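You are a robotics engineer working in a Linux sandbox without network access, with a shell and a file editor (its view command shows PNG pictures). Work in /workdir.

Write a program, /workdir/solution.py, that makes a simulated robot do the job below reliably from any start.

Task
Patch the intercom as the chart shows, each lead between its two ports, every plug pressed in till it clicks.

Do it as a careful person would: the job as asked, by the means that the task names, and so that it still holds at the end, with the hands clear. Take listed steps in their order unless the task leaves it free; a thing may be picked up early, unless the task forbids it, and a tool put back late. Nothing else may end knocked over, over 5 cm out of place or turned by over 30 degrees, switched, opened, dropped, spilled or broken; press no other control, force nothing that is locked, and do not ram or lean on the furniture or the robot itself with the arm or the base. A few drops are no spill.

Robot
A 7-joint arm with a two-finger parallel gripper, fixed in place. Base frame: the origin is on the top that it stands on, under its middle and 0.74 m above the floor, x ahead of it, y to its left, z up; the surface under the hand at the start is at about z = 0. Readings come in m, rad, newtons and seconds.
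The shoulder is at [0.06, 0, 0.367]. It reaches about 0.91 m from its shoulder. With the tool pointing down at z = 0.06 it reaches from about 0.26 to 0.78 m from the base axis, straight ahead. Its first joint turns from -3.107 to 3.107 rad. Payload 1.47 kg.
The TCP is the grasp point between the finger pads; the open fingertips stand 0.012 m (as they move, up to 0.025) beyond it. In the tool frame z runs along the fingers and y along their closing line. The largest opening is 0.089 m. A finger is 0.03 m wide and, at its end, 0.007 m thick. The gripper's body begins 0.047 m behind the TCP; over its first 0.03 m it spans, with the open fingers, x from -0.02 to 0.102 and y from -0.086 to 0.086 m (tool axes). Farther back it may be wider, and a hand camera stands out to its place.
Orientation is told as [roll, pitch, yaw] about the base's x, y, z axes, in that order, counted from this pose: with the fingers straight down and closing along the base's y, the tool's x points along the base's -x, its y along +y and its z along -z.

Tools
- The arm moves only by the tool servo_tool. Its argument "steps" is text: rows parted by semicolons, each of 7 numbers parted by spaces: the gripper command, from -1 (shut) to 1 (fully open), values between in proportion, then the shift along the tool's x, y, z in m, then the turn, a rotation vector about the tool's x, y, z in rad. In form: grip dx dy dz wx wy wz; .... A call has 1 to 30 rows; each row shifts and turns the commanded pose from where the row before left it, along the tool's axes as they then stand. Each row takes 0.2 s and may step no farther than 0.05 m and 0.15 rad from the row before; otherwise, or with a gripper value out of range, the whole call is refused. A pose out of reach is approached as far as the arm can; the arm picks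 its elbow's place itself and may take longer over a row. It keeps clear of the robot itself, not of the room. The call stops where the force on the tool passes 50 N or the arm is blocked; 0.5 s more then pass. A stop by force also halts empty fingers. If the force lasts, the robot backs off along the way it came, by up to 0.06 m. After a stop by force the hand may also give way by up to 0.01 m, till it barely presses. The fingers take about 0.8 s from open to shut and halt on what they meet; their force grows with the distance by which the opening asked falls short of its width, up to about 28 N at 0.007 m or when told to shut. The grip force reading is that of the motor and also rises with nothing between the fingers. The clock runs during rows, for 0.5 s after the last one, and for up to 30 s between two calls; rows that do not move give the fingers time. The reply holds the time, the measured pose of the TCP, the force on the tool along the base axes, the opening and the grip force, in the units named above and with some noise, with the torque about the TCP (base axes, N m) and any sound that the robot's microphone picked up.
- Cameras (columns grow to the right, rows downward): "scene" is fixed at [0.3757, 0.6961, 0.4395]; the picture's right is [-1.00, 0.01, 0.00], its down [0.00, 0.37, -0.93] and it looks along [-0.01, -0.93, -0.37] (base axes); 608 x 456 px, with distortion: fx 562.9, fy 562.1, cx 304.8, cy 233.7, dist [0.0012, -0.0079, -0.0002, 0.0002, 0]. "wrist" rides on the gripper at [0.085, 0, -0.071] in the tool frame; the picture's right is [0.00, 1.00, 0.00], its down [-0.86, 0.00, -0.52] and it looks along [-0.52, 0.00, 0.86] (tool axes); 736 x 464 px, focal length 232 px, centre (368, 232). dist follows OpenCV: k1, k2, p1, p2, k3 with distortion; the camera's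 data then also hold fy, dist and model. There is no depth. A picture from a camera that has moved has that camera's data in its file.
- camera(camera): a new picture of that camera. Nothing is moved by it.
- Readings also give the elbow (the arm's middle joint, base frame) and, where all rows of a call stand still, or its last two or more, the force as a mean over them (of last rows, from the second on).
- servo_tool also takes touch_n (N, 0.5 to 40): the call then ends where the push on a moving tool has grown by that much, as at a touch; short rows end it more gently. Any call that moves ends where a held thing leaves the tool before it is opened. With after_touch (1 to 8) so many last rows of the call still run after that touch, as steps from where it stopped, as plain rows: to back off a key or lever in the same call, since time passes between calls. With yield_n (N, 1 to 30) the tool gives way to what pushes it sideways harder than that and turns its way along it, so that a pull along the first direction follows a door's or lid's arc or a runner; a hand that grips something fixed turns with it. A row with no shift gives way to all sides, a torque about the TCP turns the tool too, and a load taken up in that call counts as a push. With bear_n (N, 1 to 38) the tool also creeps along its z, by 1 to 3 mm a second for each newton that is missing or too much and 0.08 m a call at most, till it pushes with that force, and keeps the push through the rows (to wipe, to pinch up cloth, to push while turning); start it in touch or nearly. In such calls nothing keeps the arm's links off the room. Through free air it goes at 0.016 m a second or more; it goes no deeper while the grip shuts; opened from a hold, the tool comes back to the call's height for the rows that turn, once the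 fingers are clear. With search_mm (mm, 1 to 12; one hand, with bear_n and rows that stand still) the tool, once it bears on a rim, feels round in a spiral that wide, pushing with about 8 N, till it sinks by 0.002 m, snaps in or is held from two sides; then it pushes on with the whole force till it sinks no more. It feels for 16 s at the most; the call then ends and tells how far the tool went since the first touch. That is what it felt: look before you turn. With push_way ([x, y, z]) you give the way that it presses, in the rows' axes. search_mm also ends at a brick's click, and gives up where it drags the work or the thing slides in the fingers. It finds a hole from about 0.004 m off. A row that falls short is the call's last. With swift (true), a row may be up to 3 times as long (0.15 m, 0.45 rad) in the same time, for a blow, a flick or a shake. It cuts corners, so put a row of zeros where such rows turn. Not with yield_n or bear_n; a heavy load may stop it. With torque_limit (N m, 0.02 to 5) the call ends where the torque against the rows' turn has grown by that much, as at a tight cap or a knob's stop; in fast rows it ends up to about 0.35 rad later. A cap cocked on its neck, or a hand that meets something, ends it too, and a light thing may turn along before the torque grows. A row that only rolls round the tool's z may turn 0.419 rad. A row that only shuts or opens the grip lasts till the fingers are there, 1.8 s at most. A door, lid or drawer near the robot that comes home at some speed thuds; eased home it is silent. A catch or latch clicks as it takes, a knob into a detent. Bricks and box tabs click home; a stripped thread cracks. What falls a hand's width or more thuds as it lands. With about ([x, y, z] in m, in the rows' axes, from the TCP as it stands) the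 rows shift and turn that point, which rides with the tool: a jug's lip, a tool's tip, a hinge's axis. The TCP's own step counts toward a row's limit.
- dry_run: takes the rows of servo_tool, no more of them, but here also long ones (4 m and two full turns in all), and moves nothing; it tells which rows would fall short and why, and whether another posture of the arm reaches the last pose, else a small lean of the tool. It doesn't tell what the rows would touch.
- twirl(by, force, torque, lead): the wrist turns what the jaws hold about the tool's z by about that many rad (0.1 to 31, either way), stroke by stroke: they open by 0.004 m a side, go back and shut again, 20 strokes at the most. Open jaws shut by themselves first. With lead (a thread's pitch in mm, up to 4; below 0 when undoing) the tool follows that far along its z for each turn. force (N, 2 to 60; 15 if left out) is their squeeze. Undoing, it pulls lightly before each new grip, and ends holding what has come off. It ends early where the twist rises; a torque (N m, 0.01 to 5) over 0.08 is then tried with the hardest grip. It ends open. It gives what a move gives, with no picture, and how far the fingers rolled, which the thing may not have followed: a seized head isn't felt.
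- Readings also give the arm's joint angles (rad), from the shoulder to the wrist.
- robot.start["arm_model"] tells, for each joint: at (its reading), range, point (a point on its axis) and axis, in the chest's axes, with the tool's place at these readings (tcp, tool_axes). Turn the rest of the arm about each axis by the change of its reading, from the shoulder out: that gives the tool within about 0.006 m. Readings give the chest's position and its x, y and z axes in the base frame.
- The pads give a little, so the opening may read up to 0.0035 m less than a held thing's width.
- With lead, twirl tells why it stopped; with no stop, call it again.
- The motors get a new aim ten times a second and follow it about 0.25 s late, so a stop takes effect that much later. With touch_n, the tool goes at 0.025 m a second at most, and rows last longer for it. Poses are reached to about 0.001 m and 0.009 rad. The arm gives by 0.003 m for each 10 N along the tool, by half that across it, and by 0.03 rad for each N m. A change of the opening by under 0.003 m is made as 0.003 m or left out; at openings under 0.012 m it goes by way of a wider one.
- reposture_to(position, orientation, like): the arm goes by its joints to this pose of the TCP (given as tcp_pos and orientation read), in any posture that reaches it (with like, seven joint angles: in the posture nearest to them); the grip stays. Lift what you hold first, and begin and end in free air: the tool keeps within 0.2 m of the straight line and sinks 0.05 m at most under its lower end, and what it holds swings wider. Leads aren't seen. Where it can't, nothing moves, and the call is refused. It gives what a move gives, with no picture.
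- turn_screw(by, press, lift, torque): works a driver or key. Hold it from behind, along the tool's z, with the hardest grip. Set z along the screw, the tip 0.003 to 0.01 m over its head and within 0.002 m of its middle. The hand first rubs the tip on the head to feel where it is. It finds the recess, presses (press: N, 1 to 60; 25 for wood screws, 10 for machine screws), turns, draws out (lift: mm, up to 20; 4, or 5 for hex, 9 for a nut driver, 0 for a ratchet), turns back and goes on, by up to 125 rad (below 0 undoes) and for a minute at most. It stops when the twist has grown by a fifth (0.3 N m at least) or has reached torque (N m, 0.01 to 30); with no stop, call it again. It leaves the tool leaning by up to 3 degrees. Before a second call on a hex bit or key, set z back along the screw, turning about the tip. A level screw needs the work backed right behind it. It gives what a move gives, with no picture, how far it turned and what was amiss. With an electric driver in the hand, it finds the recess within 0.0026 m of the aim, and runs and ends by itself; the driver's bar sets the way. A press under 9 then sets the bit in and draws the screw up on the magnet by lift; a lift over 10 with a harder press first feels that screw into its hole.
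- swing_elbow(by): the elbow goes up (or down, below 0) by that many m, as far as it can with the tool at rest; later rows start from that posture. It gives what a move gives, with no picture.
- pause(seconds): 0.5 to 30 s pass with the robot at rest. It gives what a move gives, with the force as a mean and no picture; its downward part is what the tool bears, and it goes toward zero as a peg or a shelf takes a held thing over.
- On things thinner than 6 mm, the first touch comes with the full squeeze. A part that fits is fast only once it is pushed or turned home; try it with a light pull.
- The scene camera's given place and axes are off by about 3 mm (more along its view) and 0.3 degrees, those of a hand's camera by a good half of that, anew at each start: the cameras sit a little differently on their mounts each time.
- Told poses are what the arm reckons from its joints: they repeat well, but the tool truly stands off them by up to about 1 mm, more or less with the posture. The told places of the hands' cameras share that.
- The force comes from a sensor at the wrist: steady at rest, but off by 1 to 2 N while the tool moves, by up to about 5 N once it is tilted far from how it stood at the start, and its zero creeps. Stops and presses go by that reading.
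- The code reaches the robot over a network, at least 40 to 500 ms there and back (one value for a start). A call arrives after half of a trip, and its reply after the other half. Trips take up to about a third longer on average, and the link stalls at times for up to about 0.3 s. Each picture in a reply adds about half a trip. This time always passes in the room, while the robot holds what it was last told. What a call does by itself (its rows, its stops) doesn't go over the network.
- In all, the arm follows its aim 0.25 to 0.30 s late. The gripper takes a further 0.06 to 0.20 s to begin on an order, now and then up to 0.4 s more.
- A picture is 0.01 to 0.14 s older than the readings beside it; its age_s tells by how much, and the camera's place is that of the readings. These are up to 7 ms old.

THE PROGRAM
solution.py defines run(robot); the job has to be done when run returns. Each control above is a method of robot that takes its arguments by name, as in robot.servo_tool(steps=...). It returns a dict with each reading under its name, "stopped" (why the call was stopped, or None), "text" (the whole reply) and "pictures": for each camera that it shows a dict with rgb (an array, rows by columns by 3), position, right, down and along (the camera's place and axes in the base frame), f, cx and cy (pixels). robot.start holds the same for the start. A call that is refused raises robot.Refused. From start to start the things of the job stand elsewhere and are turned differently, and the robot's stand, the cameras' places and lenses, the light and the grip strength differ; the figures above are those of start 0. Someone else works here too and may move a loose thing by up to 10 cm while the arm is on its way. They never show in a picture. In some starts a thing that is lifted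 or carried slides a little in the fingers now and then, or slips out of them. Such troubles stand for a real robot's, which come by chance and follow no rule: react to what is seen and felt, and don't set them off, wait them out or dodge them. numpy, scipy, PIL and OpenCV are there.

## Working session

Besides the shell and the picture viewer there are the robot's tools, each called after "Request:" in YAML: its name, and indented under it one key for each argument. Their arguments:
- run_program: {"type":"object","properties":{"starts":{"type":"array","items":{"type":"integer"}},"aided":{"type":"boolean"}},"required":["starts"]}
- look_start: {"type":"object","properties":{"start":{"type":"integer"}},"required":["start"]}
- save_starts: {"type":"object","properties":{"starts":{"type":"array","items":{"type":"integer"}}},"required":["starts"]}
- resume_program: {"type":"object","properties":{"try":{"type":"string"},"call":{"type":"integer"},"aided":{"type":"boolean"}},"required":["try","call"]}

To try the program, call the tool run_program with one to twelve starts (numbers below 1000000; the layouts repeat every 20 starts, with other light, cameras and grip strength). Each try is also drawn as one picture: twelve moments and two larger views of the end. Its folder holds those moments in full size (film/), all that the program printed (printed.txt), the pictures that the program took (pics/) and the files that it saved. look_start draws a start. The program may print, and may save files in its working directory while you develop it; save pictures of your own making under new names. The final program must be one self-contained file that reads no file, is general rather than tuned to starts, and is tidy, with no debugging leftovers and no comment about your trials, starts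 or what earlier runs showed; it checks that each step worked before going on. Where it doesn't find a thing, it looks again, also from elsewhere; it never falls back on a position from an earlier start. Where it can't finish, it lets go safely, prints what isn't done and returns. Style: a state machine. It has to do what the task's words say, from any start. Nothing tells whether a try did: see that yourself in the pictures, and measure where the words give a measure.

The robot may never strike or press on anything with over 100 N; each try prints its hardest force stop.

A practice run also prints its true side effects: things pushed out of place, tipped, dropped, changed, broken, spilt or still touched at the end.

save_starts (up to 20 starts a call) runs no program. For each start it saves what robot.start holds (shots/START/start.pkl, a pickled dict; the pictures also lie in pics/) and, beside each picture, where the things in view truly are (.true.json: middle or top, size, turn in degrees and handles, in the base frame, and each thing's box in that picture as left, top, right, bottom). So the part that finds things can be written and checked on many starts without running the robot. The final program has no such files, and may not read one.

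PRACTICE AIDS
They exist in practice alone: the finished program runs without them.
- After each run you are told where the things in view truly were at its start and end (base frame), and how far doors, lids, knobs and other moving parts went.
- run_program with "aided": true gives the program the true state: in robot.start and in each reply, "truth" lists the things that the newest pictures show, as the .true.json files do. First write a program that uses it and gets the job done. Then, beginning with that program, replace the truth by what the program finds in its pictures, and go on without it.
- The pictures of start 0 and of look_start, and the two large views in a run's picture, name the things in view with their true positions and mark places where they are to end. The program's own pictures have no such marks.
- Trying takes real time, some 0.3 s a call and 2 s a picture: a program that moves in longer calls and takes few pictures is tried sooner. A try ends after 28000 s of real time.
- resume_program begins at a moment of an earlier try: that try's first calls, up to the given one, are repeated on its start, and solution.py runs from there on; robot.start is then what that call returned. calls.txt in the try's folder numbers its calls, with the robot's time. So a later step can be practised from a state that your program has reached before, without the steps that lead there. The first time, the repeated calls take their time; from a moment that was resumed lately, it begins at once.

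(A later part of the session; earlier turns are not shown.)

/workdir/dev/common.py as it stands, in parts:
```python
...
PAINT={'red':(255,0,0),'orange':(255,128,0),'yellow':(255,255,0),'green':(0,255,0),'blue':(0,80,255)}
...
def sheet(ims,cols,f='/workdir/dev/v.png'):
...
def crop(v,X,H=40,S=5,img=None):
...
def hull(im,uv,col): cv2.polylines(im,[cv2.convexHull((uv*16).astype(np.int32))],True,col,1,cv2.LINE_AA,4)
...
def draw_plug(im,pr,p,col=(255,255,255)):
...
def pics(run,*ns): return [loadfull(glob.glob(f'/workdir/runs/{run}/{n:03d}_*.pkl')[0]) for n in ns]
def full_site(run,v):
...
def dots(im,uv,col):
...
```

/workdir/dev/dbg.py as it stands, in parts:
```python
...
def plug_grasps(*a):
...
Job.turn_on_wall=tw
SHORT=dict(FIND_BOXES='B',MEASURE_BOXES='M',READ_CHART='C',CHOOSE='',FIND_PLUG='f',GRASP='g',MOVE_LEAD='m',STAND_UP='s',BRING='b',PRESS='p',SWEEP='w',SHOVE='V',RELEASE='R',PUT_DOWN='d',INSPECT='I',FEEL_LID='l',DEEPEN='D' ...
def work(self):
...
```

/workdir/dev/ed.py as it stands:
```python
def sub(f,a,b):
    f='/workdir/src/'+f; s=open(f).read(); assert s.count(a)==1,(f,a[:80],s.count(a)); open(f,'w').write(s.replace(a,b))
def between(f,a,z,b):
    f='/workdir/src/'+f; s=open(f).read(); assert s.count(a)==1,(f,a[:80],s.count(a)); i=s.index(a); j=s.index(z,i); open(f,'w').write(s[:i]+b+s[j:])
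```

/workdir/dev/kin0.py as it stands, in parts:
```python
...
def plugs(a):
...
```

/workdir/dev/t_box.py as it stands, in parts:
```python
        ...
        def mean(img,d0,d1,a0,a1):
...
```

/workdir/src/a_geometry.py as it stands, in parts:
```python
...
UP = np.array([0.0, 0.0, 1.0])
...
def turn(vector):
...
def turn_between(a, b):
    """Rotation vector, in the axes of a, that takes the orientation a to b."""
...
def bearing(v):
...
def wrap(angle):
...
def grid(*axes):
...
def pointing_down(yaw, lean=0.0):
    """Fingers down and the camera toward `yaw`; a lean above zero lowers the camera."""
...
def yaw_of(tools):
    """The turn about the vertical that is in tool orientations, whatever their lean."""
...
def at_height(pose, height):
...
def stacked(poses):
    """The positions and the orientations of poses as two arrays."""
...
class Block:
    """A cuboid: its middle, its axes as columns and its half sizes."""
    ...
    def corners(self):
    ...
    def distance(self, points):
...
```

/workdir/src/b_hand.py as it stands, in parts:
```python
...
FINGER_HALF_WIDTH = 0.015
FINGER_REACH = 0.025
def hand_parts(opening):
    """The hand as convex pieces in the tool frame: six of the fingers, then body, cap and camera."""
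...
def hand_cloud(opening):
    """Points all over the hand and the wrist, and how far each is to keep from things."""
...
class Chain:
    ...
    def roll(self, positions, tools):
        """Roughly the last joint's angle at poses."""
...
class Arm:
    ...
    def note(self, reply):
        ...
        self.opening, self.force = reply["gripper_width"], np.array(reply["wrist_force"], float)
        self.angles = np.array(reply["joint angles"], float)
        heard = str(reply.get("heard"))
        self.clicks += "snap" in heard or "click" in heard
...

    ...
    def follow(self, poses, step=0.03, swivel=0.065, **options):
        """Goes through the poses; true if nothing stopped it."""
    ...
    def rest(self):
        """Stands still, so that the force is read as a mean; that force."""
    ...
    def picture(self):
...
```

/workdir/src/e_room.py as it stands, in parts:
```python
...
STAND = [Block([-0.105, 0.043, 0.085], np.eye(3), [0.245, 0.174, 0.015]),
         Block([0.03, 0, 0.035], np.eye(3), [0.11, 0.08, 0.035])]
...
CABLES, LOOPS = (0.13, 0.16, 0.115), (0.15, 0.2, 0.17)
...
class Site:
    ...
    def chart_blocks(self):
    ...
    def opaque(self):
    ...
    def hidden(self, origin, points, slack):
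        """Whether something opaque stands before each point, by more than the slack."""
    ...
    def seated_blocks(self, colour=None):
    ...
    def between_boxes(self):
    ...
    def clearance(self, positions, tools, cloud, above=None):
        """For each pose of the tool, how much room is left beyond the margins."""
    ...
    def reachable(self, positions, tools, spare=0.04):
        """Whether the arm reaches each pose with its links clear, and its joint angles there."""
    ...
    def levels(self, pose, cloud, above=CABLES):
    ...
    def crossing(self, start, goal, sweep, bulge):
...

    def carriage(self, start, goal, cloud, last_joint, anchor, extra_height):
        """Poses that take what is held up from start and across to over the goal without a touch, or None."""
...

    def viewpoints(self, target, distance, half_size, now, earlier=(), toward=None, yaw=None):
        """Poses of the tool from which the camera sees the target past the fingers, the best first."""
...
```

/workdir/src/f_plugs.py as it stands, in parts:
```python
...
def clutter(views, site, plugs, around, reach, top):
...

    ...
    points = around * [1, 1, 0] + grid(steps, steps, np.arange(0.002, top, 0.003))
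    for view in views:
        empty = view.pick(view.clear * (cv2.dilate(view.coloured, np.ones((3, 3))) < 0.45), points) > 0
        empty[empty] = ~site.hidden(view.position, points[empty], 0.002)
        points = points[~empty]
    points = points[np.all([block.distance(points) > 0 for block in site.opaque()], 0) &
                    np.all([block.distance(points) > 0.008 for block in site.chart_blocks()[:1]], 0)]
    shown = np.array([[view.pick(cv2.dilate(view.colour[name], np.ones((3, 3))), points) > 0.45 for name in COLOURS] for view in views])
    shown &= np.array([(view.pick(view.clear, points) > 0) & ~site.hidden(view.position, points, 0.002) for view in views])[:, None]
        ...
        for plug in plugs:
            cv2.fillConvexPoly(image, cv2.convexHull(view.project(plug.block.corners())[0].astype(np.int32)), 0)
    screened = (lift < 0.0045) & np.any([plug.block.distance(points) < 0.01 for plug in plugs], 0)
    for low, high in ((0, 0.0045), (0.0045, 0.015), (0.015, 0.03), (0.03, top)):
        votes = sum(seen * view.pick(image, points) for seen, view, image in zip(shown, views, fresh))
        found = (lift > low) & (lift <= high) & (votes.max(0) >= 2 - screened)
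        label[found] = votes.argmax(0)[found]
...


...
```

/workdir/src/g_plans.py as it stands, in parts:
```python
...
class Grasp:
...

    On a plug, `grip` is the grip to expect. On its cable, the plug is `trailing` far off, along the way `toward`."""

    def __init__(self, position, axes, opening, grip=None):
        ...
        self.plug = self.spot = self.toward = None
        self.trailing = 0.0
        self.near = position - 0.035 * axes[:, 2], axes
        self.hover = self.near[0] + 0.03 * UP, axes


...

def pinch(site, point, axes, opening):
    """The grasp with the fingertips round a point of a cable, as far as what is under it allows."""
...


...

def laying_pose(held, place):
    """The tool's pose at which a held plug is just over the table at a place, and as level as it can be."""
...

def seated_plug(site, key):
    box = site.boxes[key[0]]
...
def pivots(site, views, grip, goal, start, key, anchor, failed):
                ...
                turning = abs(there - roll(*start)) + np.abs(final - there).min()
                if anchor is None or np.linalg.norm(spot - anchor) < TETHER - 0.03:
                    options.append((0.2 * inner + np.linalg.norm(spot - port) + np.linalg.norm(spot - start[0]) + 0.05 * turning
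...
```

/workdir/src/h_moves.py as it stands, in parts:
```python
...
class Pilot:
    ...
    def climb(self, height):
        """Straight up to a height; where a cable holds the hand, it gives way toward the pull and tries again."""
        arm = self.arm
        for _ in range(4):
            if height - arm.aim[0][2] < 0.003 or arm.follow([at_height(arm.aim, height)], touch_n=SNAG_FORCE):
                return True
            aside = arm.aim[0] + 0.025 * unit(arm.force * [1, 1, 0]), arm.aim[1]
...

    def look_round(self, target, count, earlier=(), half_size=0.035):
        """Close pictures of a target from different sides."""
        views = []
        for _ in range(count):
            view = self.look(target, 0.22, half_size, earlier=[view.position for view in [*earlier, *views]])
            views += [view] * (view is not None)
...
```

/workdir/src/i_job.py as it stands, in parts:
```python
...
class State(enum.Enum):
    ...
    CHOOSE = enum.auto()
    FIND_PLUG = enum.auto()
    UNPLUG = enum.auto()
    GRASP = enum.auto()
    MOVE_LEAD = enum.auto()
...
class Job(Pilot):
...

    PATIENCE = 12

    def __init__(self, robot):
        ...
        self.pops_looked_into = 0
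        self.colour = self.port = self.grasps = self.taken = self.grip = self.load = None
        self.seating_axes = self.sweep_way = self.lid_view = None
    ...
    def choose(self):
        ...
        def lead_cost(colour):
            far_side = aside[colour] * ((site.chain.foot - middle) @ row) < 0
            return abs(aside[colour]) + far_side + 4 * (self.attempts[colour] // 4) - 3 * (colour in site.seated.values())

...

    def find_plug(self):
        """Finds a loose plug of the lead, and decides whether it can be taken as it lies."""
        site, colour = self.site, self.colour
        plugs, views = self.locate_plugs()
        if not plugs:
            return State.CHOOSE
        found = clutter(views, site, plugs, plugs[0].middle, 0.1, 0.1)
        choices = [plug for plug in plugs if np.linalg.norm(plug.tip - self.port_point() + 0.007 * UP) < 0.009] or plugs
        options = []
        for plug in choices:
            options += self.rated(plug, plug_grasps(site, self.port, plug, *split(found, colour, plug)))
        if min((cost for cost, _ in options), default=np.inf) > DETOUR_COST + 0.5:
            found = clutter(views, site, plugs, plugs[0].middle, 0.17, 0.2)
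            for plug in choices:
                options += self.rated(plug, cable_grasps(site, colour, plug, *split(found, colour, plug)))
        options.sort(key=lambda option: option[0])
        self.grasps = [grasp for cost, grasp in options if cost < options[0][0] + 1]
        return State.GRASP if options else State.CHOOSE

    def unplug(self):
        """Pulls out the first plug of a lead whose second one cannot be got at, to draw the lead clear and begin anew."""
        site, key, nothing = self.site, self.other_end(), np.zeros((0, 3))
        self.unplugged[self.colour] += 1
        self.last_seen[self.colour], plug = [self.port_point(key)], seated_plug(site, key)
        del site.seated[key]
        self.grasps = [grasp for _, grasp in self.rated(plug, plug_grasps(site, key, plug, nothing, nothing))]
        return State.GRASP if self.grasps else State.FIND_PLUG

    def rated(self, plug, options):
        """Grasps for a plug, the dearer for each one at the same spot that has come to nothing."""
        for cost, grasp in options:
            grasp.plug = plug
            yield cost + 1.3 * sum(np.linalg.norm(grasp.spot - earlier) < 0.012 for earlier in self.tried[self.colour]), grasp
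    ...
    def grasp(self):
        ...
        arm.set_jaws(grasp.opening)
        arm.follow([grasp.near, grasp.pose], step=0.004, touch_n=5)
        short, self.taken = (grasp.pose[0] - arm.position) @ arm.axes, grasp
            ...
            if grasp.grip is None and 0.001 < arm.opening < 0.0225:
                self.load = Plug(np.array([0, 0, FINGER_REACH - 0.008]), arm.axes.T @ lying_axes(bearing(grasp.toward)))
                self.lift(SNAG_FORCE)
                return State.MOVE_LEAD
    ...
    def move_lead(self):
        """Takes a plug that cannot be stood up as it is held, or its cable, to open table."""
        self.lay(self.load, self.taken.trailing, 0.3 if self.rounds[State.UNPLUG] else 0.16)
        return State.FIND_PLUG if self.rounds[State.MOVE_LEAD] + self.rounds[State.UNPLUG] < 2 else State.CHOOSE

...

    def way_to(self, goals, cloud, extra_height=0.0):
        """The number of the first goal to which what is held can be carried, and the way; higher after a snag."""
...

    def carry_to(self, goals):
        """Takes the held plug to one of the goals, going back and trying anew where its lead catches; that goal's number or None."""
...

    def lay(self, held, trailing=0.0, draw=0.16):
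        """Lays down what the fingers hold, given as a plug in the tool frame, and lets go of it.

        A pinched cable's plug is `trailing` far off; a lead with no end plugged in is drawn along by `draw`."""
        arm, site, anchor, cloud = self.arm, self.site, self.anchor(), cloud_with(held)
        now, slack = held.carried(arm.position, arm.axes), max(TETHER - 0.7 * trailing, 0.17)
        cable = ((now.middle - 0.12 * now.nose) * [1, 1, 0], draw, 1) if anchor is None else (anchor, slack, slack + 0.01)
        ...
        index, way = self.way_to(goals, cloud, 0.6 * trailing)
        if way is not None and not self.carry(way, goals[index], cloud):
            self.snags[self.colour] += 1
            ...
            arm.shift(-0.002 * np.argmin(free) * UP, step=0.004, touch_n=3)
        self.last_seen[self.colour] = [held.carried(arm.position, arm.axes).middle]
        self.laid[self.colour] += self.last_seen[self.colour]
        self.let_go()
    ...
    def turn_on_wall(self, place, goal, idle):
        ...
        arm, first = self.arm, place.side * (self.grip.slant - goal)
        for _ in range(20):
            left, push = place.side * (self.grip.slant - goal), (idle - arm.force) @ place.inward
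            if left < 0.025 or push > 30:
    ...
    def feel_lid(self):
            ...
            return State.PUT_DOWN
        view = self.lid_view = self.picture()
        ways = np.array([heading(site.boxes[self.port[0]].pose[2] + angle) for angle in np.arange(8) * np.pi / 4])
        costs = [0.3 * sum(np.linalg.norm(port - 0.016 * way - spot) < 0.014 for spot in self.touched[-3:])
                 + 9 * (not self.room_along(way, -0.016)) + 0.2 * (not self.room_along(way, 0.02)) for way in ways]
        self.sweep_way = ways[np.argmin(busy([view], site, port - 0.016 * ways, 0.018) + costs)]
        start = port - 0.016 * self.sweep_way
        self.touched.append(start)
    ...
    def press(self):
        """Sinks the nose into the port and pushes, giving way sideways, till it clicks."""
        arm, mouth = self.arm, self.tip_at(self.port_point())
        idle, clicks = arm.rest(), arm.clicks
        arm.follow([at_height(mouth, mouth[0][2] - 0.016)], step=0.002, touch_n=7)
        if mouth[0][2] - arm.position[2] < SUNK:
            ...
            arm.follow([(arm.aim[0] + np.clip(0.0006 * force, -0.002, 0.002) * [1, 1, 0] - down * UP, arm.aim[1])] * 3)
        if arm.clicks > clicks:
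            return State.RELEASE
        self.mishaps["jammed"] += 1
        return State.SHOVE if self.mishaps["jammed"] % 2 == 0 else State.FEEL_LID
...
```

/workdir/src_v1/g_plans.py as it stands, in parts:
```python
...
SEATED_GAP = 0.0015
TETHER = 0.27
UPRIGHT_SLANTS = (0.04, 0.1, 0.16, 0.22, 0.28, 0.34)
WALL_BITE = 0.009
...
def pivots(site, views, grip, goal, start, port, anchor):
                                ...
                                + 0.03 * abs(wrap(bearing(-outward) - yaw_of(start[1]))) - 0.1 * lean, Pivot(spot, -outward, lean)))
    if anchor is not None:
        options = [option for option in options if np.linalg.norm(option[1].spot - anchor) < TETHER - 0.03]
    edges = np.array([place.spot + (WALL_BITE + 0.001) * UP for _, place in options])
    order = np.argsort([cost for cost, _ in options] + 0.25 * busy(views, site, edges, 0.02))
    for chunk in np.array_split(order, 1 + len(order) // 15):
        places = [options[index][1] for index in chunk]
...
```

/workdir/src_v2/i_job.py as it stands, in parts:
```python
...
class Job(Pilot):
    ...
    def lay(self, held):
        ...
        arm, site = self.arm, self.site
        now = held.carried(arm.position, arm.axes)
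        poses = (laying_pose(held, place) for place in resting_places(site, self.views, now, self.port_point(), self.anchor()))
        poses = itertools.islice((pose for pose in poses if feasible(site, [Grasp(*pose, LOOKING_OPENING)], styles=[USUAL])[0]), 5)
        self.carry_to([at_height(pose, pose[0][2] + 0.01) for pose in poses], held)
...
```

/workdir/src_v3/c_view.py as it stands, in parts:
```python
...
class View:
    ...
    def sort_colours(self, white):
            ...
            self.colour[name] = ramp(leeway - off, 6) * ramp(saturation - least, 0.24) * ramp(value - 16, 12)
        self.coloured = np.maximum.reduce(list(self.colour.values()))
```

View /workdir/dev/v.png

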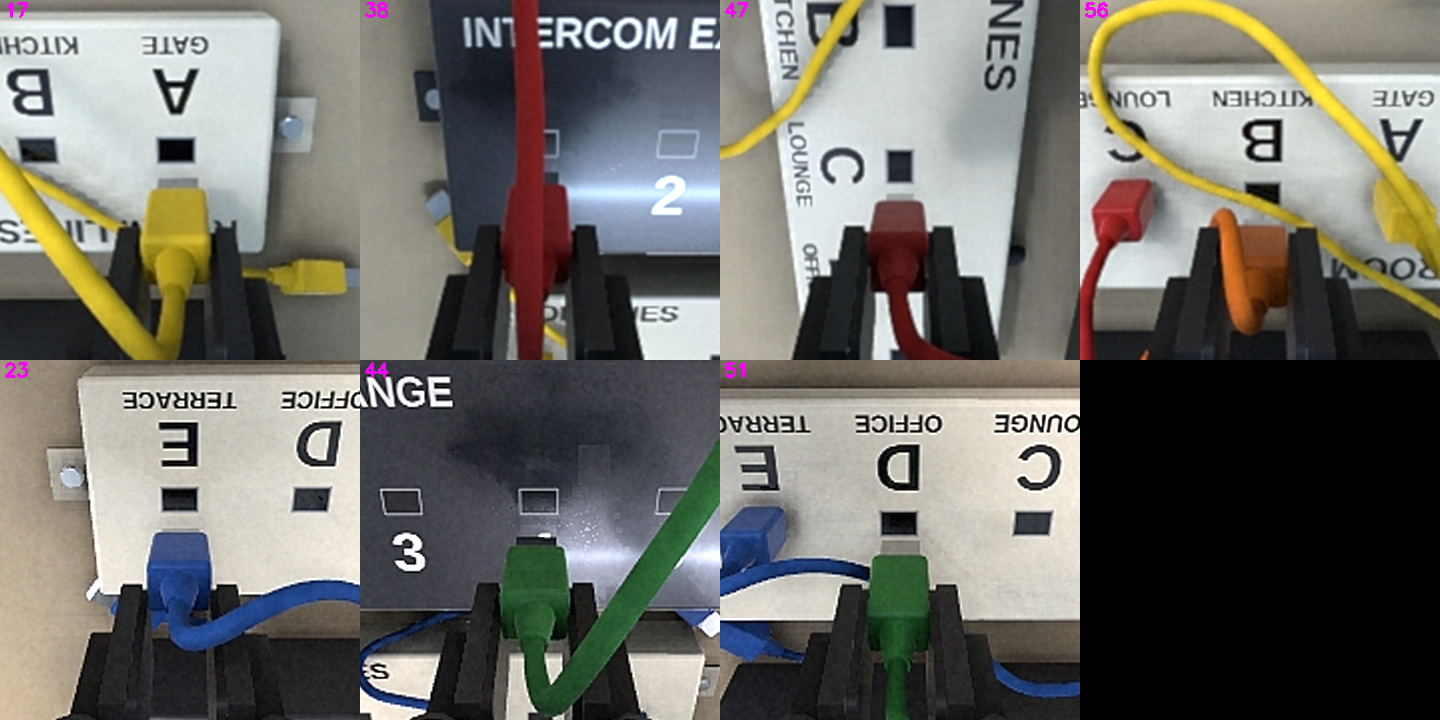

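```bash
cd /workdir && cp -r src src_v4 && cat > /tmp/e3.py <<'EOF'
import sys; sys.path.insert(0,'/workdir/dev')
from ed import *
# --- arm: torque
sub('b_hand.py','''        self.angles = np.array(reply["joint angles"], float)
''','''        self.angles, self.torque = np.array(reply["joint angles"], float), np.array(reply["torque"], float)
''')
# --- view: blanking
sub('c_view.py','''        self.coloured = np.maximum.reduce(list(self.colour.values()))
''','''        self.coloured = np.maximum.reduce(list(self.colour.values()))

    def blank(self, image, block):
        """Clears an image of this view's size where a block shows."""
        cv2.fillConvexPoly(image, cv2.convexHull(self.project(block.corners())[0].astype(np.int32)), 0)
''')
sub('f_plugs.py','''            cv2.fillConvexPoly(image, cv2.convexHull(view.project(plug.block.corners())[0].astype(np.int32)), 0)
''','''            view.blank(image, plug.block)
''')
# --- clutter: one dissenting view is forgiven where there are many
sub('f_plugs.py','''    for view in views:
        empty = view.pick(view.clear * (cv2.dilate(view.coloured, np.ones((3, 3))) < 0.45), points) > 0
        empty[empty] = ~site.hidden(view.position, points[empty], 0.002)
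        points = points[~empty]
    points = points[np.all([block.distance(points) > 0 for block in site.opaque()], 0) &
                    np.all([block.distance(points) > 0.008 for block in site.chart_blocks()[:1]], 0)]
''','''    kept = np.all([block.distance(points) > 0 for block in site.opaque()] + [site.chart_blocks()[0].distance(points) > 0.008], 0)
    points, denials = points[kept], np.zeros(kept.sum(), int)
    for view in views:
        empty = view.pick(view.clear * (cv2.dilate(view.coloured, np.ones((3, 3))) < 0.45), points) > 0
        empty[empty] = ~site.hidden(view.position, points[empty], 0.002)
        kept = denials + empty <= len(views) // 6
        points, denials = points[kept], (denials + empty)[kept]
''')
sub('f_plugs.py','(votes.max(0) >= 2 - screened)','(votes.max(0) - 3 * denials >= 2 - screened)')
# --- carriage with a tether
between('d_site.py','    def carriage(','    def viewpoints(','''    def carriage(self, start, goal, cloud, last_joint, tether, extra_height, above):
        """Poses that take what is held up from start and across to over the goal without a touch, or None.

        A tether (a point and a length) keeps the way low where a cable would be drawn taut."""
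        def reined(pose):
            if tether is None:
                return pose
            spare = max(tether[1], np.linalg.norm(lifted[0] - tether[0])) ** 2 - np.sum((pose[0] - tether[0])[:2] ** 2)
            return at_height(pose, min(pose[0][2], tether[0][2] + np.sqrt(spare) if spare > 0 else 0))

        short, lifted = wrap(yaw_of(goal[1]) - yaw_of(start[1])), at_height(start, start[0][2] + 0.03)
        upright = start[0], pointing_down(yaw_of(start[1]))
        ways = grid((0, 0.03, 0.06, 0.1, 0.15, 0.22), (short, short - np.copysign(2 * np.pi, short)), (0, 0.06, -0.08), (0, 1))
        lowest = [self.levels(pose, cloud)[:1] for pose in (upright, start, goal)]
        for more, sweep, bulge, leaning in ways[np.argsort(np.abs(ways) @ [1, 0.01, 0.5, 0.07])]:
            if not len(lowest[int(leaning)]) or not len(lowest[2]):
                continue
            heights = np.array([max(lowest[int(leaning)][0], lifted[0][2]), lowest[2][0]]) + extra_height
            heights = np.maximum(heights, heights.min() + more)
            top = at_height(start if leaning else upright, heights[0])
            rise = self.crossing(lifted, reined(top), 0, 0)
            across = [reined(pose) for pose in self.crossing(top, at_height(goal, heights[1]), sweep, bulge)]
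            if self.clearance(*stacked(across), cloud, above).min() < -0.003 or self.clearance(*stacked(rise), cloud).min() < -0.003:
                continue
            good, angles = self.reachable(*stacked(rise + across), -0.09)
            if good.all() and np.abs(np.diff(angles[:, 6], prepend=last_joint)).max() < 2.5:
                return [lifted] + rise + across
        return None

''')
sub('d_site.py','TETHER = 0.27\n','CABLE_LENGTH = 0.30\n')
sub('g_plans.py','np.linalg.norm(spot - anchor) < TETHER - 0.03','np.linalg.norm(spot - anchor) < CABLE_LENGTH - 0.06')
# --- pinches
between('g_plans.py','def pinch(','def laying_pose(','''def pinch(site, point, axes, opening, depth):
    """The grasp with the fingertips `depth` below a point of a cable, or down on what it lies on."""
    under = [box.height for box in site.boxes if point[2] > box.height and box.distance(point * [1, 1, 0] + box.height * UP) < 0.012]
    corner = axes @ [-np.clip(10 * axes[2, 0], -1, 1) * (FINGER_HALF_WIDTH - 0.005), 0, FINGER_REACH]
    floor = (max(under) + 0.002 if under else 0) + 0.0003 + abs(axes[2, 1]) * (opening / 2 + 0.007)
    grasp = Grasp(np.array([*point[:2], max(point[2] - depth, floor) + 0.005 * abs(axes[2, 0])]) - corner, axes, opening)
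    grasp.deeper = 0.0017 * (bool(under) and floor > point[2] - depth)
    return grasp


def cable_grasps(site, colour, plug, own, others):
    """Grasps on a plug's cable, by which it can be drawn elsewhere; each with its cost."""
    manners = np.vstack([grid((0, -0.3, 0.3, -0.55, 0.55), [0], [0]), grid((-0.55, 0, 0.55), (-0.6, 0.6), [0]), grid([0], [0], (-0.3, 0.3))])
    options = []
    for point, length, way in along_cable(plug, own):
        piece = own[np.linalg.norm(own - point, axis=1) < 0.011]
        if len(piece) < 6 or not 0.008 < length < 0.19 or any(block.distance(point) < 0.05 for block in site.seated_blocks(colour)):
            continue
        spread, ways = np.linalg.eigh(np.cov(piece.T))
        along = ways[:, 2] * np.copysign(1, ways[:, 2] @ way)
        for yaw, (lean, skew, tilt) in itertools.product(bearing(along) + np.array([0, np.pi]), manners):
            axes = pointing_down(yaw + skew, lean) @ turn([tilt, 0, 0])
            if spread[2] < 2.5 * spread[1] or abs(along @ axes[:, 2]) > 0.75 or tilt and point[2] < 0.012:
                continue
            for opening, depth, extra in ((0.024, 0.01, 0), (0.015, 0.005, 0.3)):
                grasp = pinch(site, piece.mean(0), axes, opening, depth)
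                grasp.spot, grasp.toward, grasp.trailing = point, along, length
                options.append((DETOUR_COST + 1.5 + extra + axes[2, 2] + 0.5 * abs(skew) + 9 * abs(length - 0.02)
                                + 0.05 * abs(site.chain.roll(*grasp.pose)) + in_the_way(grasp, own, others), grasp))
    return practicable(site, options)


def resting_places(site, views, now, trailing, port, tail, length, reach, earlier):
    """Poses at which what is held could be laid, so that the plug, `trailing` further on, is on open table; each with its cost.

    They head more or less away from `tail`, where the cable comes from: about `length` from it and at most `reach`.
    Places where the plug was laid earlier are dearer."""
    radius, angle, aside = grid(np.arange(0.2, 0.62, 0.025), np.arange(-2.0, 2.0, 0.07), (0, -0.7, 0.7, -1.4, 1.4)).T
    spots = site.chain.foot + np.column_stack([radius * np.cos(angle), radius * np.sin(angle), np.full(len(angle), BODY_HALF[1])])
    away = (spots - tail) * [1, 1, 0]
    yaws, apart = np.arctan2(away[:, 1], away[:, 0]) + aside, np.linalg.norm(away, axis=1)
    ends = spots + 0.8 * trailing * np.column_stack([np.cos(yaws), np.sin(yaws), 0 * yaws])
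    solid = site.boxes + STAND + site.chart_blocks() + [Block(site.between_boxes(), site.boxes[0].axes, [0.1, 0.135, 1])]
    room = np.min([block.distance(ends * [1, 1, 0] + min(block.middle[2], 0.1) * UP) for block in solid], 0)
    costs = 0.6 * np.linalg.norm(spots - now.middle, axis=1) + 0.4 * np.linalg.norm(ends - port, axis=1)
    costs += 0.3 * busy(views, site, ends, 0.045) + 1.5 * np.maximum(length - apart, 0) + 2 * np.maximum(0.1 - room, 0)
    costs += 1.5 * np.maximum(0.3 - np.linalg.norm(ends - site.chain.foot, axis=1), 0)
    costs += 0.06 * np.abs(aside) + 0.03 * np.abs(wrap(yaws - bearing(now.nose)))
    costs += sum(0.3 * np.maximum(1 - np.linalg.norm(ends - other, axis=1) / 0.15, 0) for other in earlier)
    for index in np.flatnonzero((room > 0.04) & (apart < reach) & (np.linalg.norm(spots - port, axis=1) < 0.5)):
        axes = lying_axes(yaws[index])
        yield costs[index], Plug(spots[index] - BODY_MIDDLE * axes[:, 2], axes)


''')
sub('g_plans.py','''        self.trailing = 0.0
''','''        self.trailing = self.deeper = 0.0
''')
sub('g_plans.py','''    On a plug, `grip` is the grip to expect. On its cable, the plug is `trailing` far off, along the way `toward`."""''',
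'''    On a plug, `grip` is the grip to expect. On its cable, the plug is `trailing` far off, along the way `toward`,
    and the fingertips may have to go `deeper`, till they touch a lid."""''')
between('g_plans.py','def laying_pose(','def seated_plug(','''def laying_poses(site, held, trailing, places):
    """Poses of the tool with what it holds a little over the cheapest (cost, place) that it gets to, and as level as can be."""
    forward = np.sign(held.nose[0]) if abs(held.nose[0]) > 0.3 else 1
    lean = forward * np.clip(np.arccos(held.nose[2]) - np.pi / 2, -0.5, 0.3)
    height = 0.003 + 0.4 * trailing - (cloud_with(held)[0] @ pointing_down(0, lean)[2]).min()
    options = []
    for cost, place in sorted(places, key=lambda option: option[0])[:800]:
        axes = pointing_down(bearing(forward * place.nose), lean)
        options.append((cost, Grasp(*at_height((place.middle - axes @ held.middle, axes), height), LOOKING_OPENING)))
    return [at_height(grasp.pose, height + 0.008) for _, grasp in practicable(site, options)[:24:3]]


''')
# --- looking
sub('h_moves.py','''    def look_round(self, target, count, earlier=(), half_size=0.035):
        """Close pictures of a target from different sides."""''','''    def look_round(self, target, count, earlier=(), half_size=0.035, distance=0.22):
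        """Pictures of a target from different sides."""''')
sub('h_moves.py','view = self.look(target, 0.22, half_size,','view = self.look(target, distance, half_size,')
# --- job
sub('i_job.py','''    FIND_PLUG = enum.auto()
''','''    FIND_PLUG = enum.auto()
    FIND_CABLE = enum.auto()
''')
sub('i_job.py','PATIENCE = 12','PATIENCE = 20')
sub('i_job.py','4 * (self.attempts[colour] // 4)','4 * (self.attempts[colour] // 10)')
sub('i_job.py','self.colour = self.port = self.grasps = self.taken = self.grip = self.load = None','''self.colour = self.port = self.taken = self.grip = self.load = None
        self.plugs, self.plug_views, self.grasps = [], [], []''')
between('i_job.py','    def find_plug(self):','    def rated(self','''    def find_plug(self):
        """Finds a loose plug of the lead, and decides whether it can be taken as it lies."""
        site, colour = self.site, self.colour
        plugs, self.plug_views = self.locate_plugs()
        if not plugs:
            return State.CHOOSE
        found = clutter(self.plug_views, site, plugs, plugs[0].middle, 0.1, 0.1)
        self.plugs = [plug for plug in plugs if np.linalg.norm(plug.tip - self.port_point() + 0.007 * UP) < 0.009] or plugs
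        self.grasps = [option for plug in self.plugs
                       for option in self.rated(plug, plug_grasps(site, self.port, plug, *split(found, colour, plug)))]
        return State.GRASP if any(cost < DETOUR_COST + 0.5 for cost, _ in self.grasps) else State.FIND_CABLE

    def find_cable(self):
        """Traces the cable of a plug that is hard to get at, for places to draw it out by."""
        site, colour = self.site, self.colour
        middle = (self.plugs[0].middle - 0.07 * self.plugs[0].nose) * [1, 1, 0] + 0.045 * UP
        views = self.plug_views[-3:] + self.look_round(middle, 4, half_size=0.1, distance=0.25)
        found = clutter(views, site, self.plugs, middle, 0.15, 0.19)
        for plug in self.plugs:
            self.grasps += self.rated(plug, cable_grasps(site, colour, plug, *split(found, colour, plug)))
        return State.GRASP if self.grasps else State.CHOOSE

    def unplug(self):
        """Pulls out the first plug of a lead whose second one cannot be got at, to draw the lead clear and begin anew."""
        site, key, nothing = self.site, self.other_end(), np.zeros((0, 3))
        self.unplugged[self.colour] += 1
        self.last_seen[self.colour], plug = [self.port_point(key)], seated_plug(site, key)
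        del site.seated[key]
        self.grasps = list(self.rated(plug, plug_grasps(site, key, plug, nothing, nothing)))
        return State.GRASP if self.grasps else State.FIND_PLUG

''')
sub('i_job.py','''        arm = self.arm
        grasp = next((grasp for grasp in self.grasps[:12] if self.travel(grasp.hover)), None)
        self.tried[self.colour].append((grasp or self.grasps[0]).spot)
''','''        arm, options = self.arm, sorted(self.grasps, key=lambda option: option[0])[:12]
        grasp = next((grasp for cost, grasp in options if cost < options[0][0] + 1 and self.travel(grasp.hover)), None)
        self.tried[self.colour].append((grasp or options[0][1]).spot)
''')
sub('i_job.py','arm.follow([grasp.near, grasp.pose], step=0.004, touch_n=5)','arm.follow([grasp.near, (grasp.pose[0] - grasp.deeper * UP, grasp.pose[1])], step=0.004, touch_n=5)')
sub('i_job.py','''                self.load = Plug(np.array([0, 0, FINGER_REACH - 0.008]), arm.axes.T @ lying_axes(bearing(grasp.toward)))
''','''                side = np.copysign(1, grasp.toward @ arm.axes[:, 0])
                self.load = Grip((0, GRIP_DEPTH - 0.003), side * np.pi / 2, True, side).plug()
''')
between('i_job.py','    def way_to(self','    def carry_to(self','''    def way_to(self, goals, cloud, trailing=0.0):
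        """The number of the first goal to which what is held can be carried, and the way; higher after a snag."""
        arm, anchor = self.arm, self.anchor()
        tether = None if anchor is None else (anchor + 0.04 * UP, CABLE_LENGTH + 0.01 - 1.1 * trailing)
        extra_height = 0.7 * trailing + 0.04 * (self.snags[self.colour] % 3)
        for above in (CABLES,) if anchor is None else (CABLES, None):
            for index, goal in enumerate(goals):
                way = self.site.carriage(arm.aim, goal, cloud, arm.angles[6], tether, extra_height, above)
                if way is not None:
                    return index, way
        return None, None

''')
between('i_job.py','        now, slack = held.carried(','        if way is not None and not self.carry(way, goals[index], cloud):','''        now, slack = held.carried(arm.position, arm.axes), CABLE_LENGTH - 0.035 - trailing
        cable = (now.middle - 0.12 * now.nose, draw, 1) if anchor is None else (anchor, slack, slack + 0.01)
        places = resting_places(site, self.views, now, trailing, self.port_point(), *cable, self.laid[self.colour])
        goals = laying_poses(site, held, trailing, places)
        index, way = self.way_to(goals, cloud, trailing)
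''')
sub('i_job.py','''        self.last_seen[self.colour] = [held.carried(arm.position, arm.axes).middle]
''','''        now = held.carried(arm.position, arm.axes)
        self.last_seen[self.colour] = [now.middle + 0.8 * trailing * now.nose]
''')
sub('i_job.py','''        view = self.lid_view = self.picture()
''','''        view = self.lid_view = self.picture()
        held = self.grip.plug().carried(arm.position, arm.axes).block
        view.blank(view.coloured, Block(held.middle, held.axes, held.half + 0.004))
        if self.mishaps["crowded"]:
            view.coloured -= np.minimum(view.coloured, view.colour[self.colour])
''')
sub('i_job.py','''        """Sinks the nose into the port and pushes, giving way sideways, till it clicks."""
        arm, mouth = self.arm, self.tip_at(self.port_point())
        idle, clicks = arm.rest(), arm.clicks
''','''        """Sinks the nose into the port and pushes till it clicks, giving way to side forces and to the moment of a tilt."""
        arm, mouth, throat = self.arm, self.tip_at(self.port_point()), self.port_point() - 0.003 * UP
        idle, idle_torque, clicks = arm.rest(), arm.torque, arm.clicks
''')
between('i_job.py','''        for _ in range(20):
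            force = arm.force - idle''','''        if arm.clicks > clicks:
            return State.RELEASE
        self.mishaps["jammed"]''','''        for step in range(24):
            (position, axes), force = arm.aim, arm.force - idle
            if arm.clicks > clicks or mouth[0][2] - arm.position[2] > 0.0155 or force[2] > 34:
                break
            moment = (arm.torque - idle_torque - np.cross(throat - arm.position, force)) @ axes
            swing = turn(axes @ np.clip(moment * [0.05, 0.5, 0.05], -0.04, 0.04))
            swung = throat + swing @ (position - throat), swing @ axes
            if self.site.clearance(*stacked([swung]), hand_cloud(0.016))[0] > -0.005 and np.linalg.norm(turn_between(mouth[1], swung[1])) < 0.33:
                position, axes = swung
            down = 0.0018 if np.linalg.norm(force[:2]) < 4.5 and (force[2] < 23 or step > 12) else 0.0003
            arm.follow([(position + np.clip(0.0006 * force, -0.002, 0.002) * [1, 1, 0] - down * UP, axes)] * 4)
''')
f='../dev/dbg.py'
sub(f,"FIND_PLUG='f',","FIND_PLUG='f',FIND_CABLE='c',")
EOF
python3 /tmp/e3.py && grep -n "TETHER\|lying_axes\|laying_pose" src/*.py; sh dev/build.sh
```

```text
Traceback (most recent call last):
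  File "/tmp/e3.py", line 35, in <module>
    between('d_site.py','    def carriage(','    def viewpoints(','''    def carriage(self, start, goal, cloud, last_joint, tether, extra_height, above):
    ~~~~~~~^^^^^^^^^^^^^^^^^^^^^^^^^^^^^^^^^^^^^^^^^^^^^^^^^^^^^^^^^^^^^^^^^^^^^^^^^^^^^^^^^^^^^^^^^^^^^^^^^^^^^^^^^^^^^^^^^^^^^^^^^^^^^^^^^^^^^^^^^^^^^^
  File "/workdir/dev/ed.py", line 4, in between
    f='/workdir/src/'+f; s=open(f).read(); assert s.count(a)==1,(f,a[:80],s.count(a)); i=s.index(a); j=s.index(z,i); open(f,'w').write(s[:i]+b+s[j:])
                                                  ^^^^^^^^^^^^^
AssertionError: ('/workdir/src/d_site.py', '    def carriage(', 0)
```

```bash
cd /workdir && cp src_v4/*.py src/ && sed -i "s/'d_site.py'/'e_room.py'/g" /tmp/e3.py && python3 /tmp/e3.py && grep -n "TETHER\|lying_axes\|laying_pose" src/*.py; sh dev/build.sh; python3 dev/lg.py 022_start1 334 359 v | cut -c1-150
```

```text
src/f_plugs.py:63:def lying_axes(yaw):
src/g_plans.py:144:        axes = lying_axes(yaws[index])
src/g_plans.py:148:def laying_poses(site, held, trailing, places):
src/i_job.py:316:        goals = laying_poses(site, held, trailing, places)
 #334 t714 n1 [0.338 0.147 0.146] F [0. 0.9 0.4] w 0.0299 J 0.0 0.0 -0.9
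== UNPLUG blue (1, 1) call 334 t 714 real 1101
 grasps 27 [(0.18, 0.3, [10.0, 17.0], 0.03, True), (0.19, 0.3, [10.0, 17.0], 0.03, False)]
== GRASP blue (1, 1) call 334 t 714 real 1102
 #335 t718 n2 {T5} [0.338 0.147 0.207] F [0.3 0.4 0.7] w 0.0299 J 0.0 0.0 -0.9
 #336 repost t721 n1 [0.258 0.151 0.202] F [0.4 0.7 0.7] w 0.0299 J 0.0 0.2 0.4
 #337 t722 n4 [0.259 0.151 0.133] F [0.4 0.3 0.6] w 0.0299 J 0.0 0.2 0.3
[060] shift [0.1 -0.5]
 #339 t727 n17 {T5} [0.249 0.152 0.07] F [0.1 0.6 2.1] w 0.0299 J 0.1 0.4 0.3
 #340 t729 n1 [0.249 0.151 0.071] F [0.5 -2. 2.7] w 0.016 J 0.1 0.4 0.3
 #341 t730 n1 [0.249 0.151 0.071] F [3.4 -1.8 -5.9] w 0.016 J 0.1 0.4 0.3
 #342 t732 n3 {T16} [0.249 0.152 0.088] F [0.6 0.1 0.2] w 0.016 J 0.1 0.3 0.3 pop
== MOVE_LEAD blue (1, 1) call 342 t 732 real 1125
 #343 t744 n27 {T5} [0.194 0.317 0.183] F [0.4 0.3 0.1] w 0.016 J 0.1 0.2 -0.2
 #344 t752 n20 {T5} [0.028 0.325 0.183] F [0.3 -0.2 0.6] w 0.0163 J -0.6 0.8 -1.7
 #345 repost t754 n1 [0.027 0.325 0.182] F [0.9 0.1 0.5] w 0.016 J 0.0 1.1 -1.9
 #346 t760 n5 {T5} [0.028 0.326 0.052] F [0.5 0.3 0.6] w 0.016 J -0.0 2.0 -2.8
 #347 t761 n3 {T3} [0.028 0.326 0.041] F [0.5 0.4 0.3] w 0.016 J -0.0 2.0 -2.9
 #348 t763 n1 [0.028 0.326 0.041] F [0.3 0.7 0.5] w 0.0241 J -0.0 2.0 -2.9
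 #349 t767 n2 {T5} [0.028 0.325 0.1] F [-0.2 0.4 0.4] w 0.0241 J 0.0 1.7 -2.5
 #350 t768 n1 [0.028 0.325 0.1] F [-0.1 0.5 0.5] w 0.0299 J 0.0 1.7 -2.5
== INSPECT blue (1, 1) call 350 t 768 real 1232
 #351 repost t772 n1 [0.301 0.266 0.281] F [-0.2 1. 0.6] w 0.0299 J 0.0 -0.4 -1.2
 #352 t773 n4 [0.3 0.266 0.2] F [-0.1 0.8 1.] w 0.0299 J 0.0 -0.5 -1.1
[061] #354 repost t776 n1 [0.447 0.283 0.214] F [-0.3 0.3 0.2] w 0.0299 J 0.0 0.1 -1.9
[062] #356 repost t779 n1 [0.32 0.121 0.215] F [0.1 0.4 0.6] w 0.0299 J -0.0 0.1 -2.1
[063] #358 repost t781 n1 [0.45 0.09 0.203] F [-0.1 0.4 0.2] w 0.0299 J -0.0 0.6 -1.8
[064] shift [-1.]
 shift [-0.2]
== FIND_PLUG yellow (0, 0) call 359 t 781 real 1249
```

```bash
cd /workdir && cat > /tmp/e4.py <<'EOF'
import sys; sys.path.insert(0,'/workdir/dev')
from ed import *
sub('i_job.py','''        self.lay(self.load, self.taken.trailing, 0.3 if self.rounds[State.UNPLUG] else 0.16)
''','''        self.lay(self.load, self.taken.trailing, whole_lead=self.rounds[State.UNPLUG] > 0)
''')
sub('i_job.py','''    def lay(self, held, trailing=0.0, draw=0.16):
        """Lays down what the fingers hold, given as a plug in the tool frame, and lets go of it.

        A pinched cable's plug is `trailing` far off; a lead with no end plugged in is drawn along by `draw`."""''','''    def lay(self, held, trailing=0.0, whole_lead=False):
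        """Lays down what the fingers hold, given as a plug in the tool frame, and lets go of it.

        A pinched cable's plug is `trailing` far off. A whole lead is lifted clear and taken well away from the boxes."""''')
sub('i_job.py','''        cable = (now.middle - 0.12 * now.nose, draw, 1) if anchor is None else (anchor, slack, slack + 0.01)
''','''        if anchor is not None:
            cable = anchor, slack, slack + 0.01
        else:
            cable = (site.between_boxes(), 0.36, 1) if whole_lead else (now.middle - 0.12 * now.nose, 0.16, 1)
''')
sub('i_job.py','index, way = self.way_to(goals, cloud, trailing)','index, way = self.way_to(goals, cloud, 0.25 if whole_lead else trailing)')
EOF
python3 /tmp/e4.py; cd dev; cat > t_cb.py <<'EOF'
from common import *
# t_cb.py run n... : cable reconstruction, pinch and lay plans
run=sys.argv[1]; V=pics(run,*map(int,sys.argv[2:])); col=V[0].raw['colour']; site=full_site(run,V[0])
sp=plug_spots(V[:3],col,site); P=find_plugs(V[:3],col,site,sp[0]); m=(P[0].middle-.07*P[0].nose)*[1,1,0]+.045*UP
t=time.time(); F=clutter(V,site,P,m,.15,.19); print('clutter',round(time.time()-t,1),{k:len(x) for k,x in F.items()})
t=time.time(); C=sorted(cable_grasps(site,col,P[0],*split(F,col,P[0])),key=lambda o:o[0]); print('cable',round(time.time()-t,1),[(round(float(c),2),round(g.trailing,3),g.opening) for c,g in C[:6]])
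class A: pass
ims=[]
if C:
    g=C[0][1]; j=Job.__new__(Job); j.site=site; j.colour=col; j.arm=A(); j.arm.aim=(g.pose[0]+.018*UP,g.pose[1]); j.arm.angles=site.reachable(*stacked([j.arm.aim]))[1][0]; j.snags=collections.Counter()
    side=np.copysign(1,g.toward@g.pose[1][:,0]); held=Grip((0,.014),side*np.pi/2,True,side).plug(); now=held.carried(*j.arm.aim); anc=j.anchor(); slack=CABLE_LENGTH-.035-g.trailing
    t=time.time(); goals=laying_poses(site,held,g.trailing,resting_places(site,V,now,g.trailing,anc,anc,slack,slack+.01,[])); print('goals',round(time.time()-t,1),len(goals),g.spot,[(p.round(2).tolist(),round(float(yaw_of(a)),1)) for p,a in goals[:3]])
    t=time.time(); i,way=j.way_to(goals,cloud_with(held),g.trailing); print('way',round(time.time()-t,1),i,way and np.array([p for p,_ in way])[::3].round(2).tolist())
for v in V[:int(os.environ.get('NV',1))]:
    im,pr=crop(v,m,120,2)
    for p in P: draw_plug(im,pr,p)
    ims.append(im)
for ax in (0,1):
    im=np.zeros((480,480,3),np.uint8); pj=lambda x:(x-m)[:,[1,0] if ax==0 else [1,2]]*[-1100,-1100]+[240,240+120*ax]
    for b in site.boxes: hull(im,pj(b.corners()),(90,90,90))
    for k,x in F.items(): dots(im,pj(x),PAINT[k])
    for p in P: hull(im,pj(p.block.corners()),(255,255,255))
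    if C:
        for part in hand_parts(g.opening)[:6]: hull(im,pj(g.pose[0]+part@g.pose[1].T),(255,0,255))
        if way: dots(im,pj(np.array([p for p,_ in way]+[goals[i][0]])),(255,255,255))
    ims.append(im)
sheet(ims,3,os.environ.get('OUT','/workdir/dev/v.png'))
EOF
OUT=/tmp/a.png python3 t_cb.py 022_start1 26 27 28 29 30 31 33; OUT=/tmp/b.png python3 t_cb.py 022_start4 20 21 22 23 24 25 27;  OUT=/tmp/c.png python3 t_cb.py 022_start17 15 16 17; python3 -c "
import cv2,numpy as np; cv2.imwrite('/workdir/dev/v.png',np.vstack([cv2.imread(f'/tmp/{x}.png') for x in 'abc']))"
```

```text
clutter 6.2 {'red': 0, 'orange': 103, 'yellow': 7, 'green': 161, 'blue': 464}
cable 1.2 [(3.84, np.float64(0.128), 0.015), (3.9, np.float64(0.138), 0.015), (3.95, np.float64(0.138), 0.015), (3.95, np.float64(0.138), 0.015), (3.96, np.float64(0.135), 0.015), (3.98, np.float64(0.138), 0.015)]
goals 0.4 8 [0.31  0.242 0.032] [([0.18, 0.25, 0.09], -0.9), ([0.38, 0.08, 0.09], 1.2), ([0.32, 0.09, 0.09], 1.7)]
way 0.1 0 [[0.31, 0.24, 0.1], [0.31, 0.24, 0.18], [0.3, 0.24, 0.21], [0.27, 0.25, 0.21], [0.25, 0.25, 0.21], [0.23, 0.25, 0.2], [0.2, 0.25, 0.2], [0.18, 0.25, 0.19]]
clutter 7.5 {'red': 0, 'orange': 0, 'yellow': 209, 'green': 0, 'blue': 0}
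cable 0.0 []
clutter 2.1 {'red': 0, 'orange': 0, 'yellow': 0, 'green': 0, 'blue': 851}
cable 1.1 [(2.91, np.float64(0.057), 0.024), (2.91, np.float64(0.057), 0.024), (2.93, np.float64(0.057), 0.024), (2.93, np.float64(0.057), 0.024), (2.96, np.float64(0.03), 0.015), (2.99, np.float64(0.057), 0.024)]
goals 0.9 1 [ 0.299 -0.072  0.038] [([0.4, -0.08, 0.06], 1.3)]
way 0.0 0 [[0.3, -0.07, 0.11], [0.3, -0.07, 0.19], [0.31, -0.07, 0.18], [0.33, -0.07, 0.18], [0.34, -0.08, 0.18], [0.36, -0.08, 0.18], [0.37, -0.08, 0.17], [0.39, -0.08, 0.17]]
```

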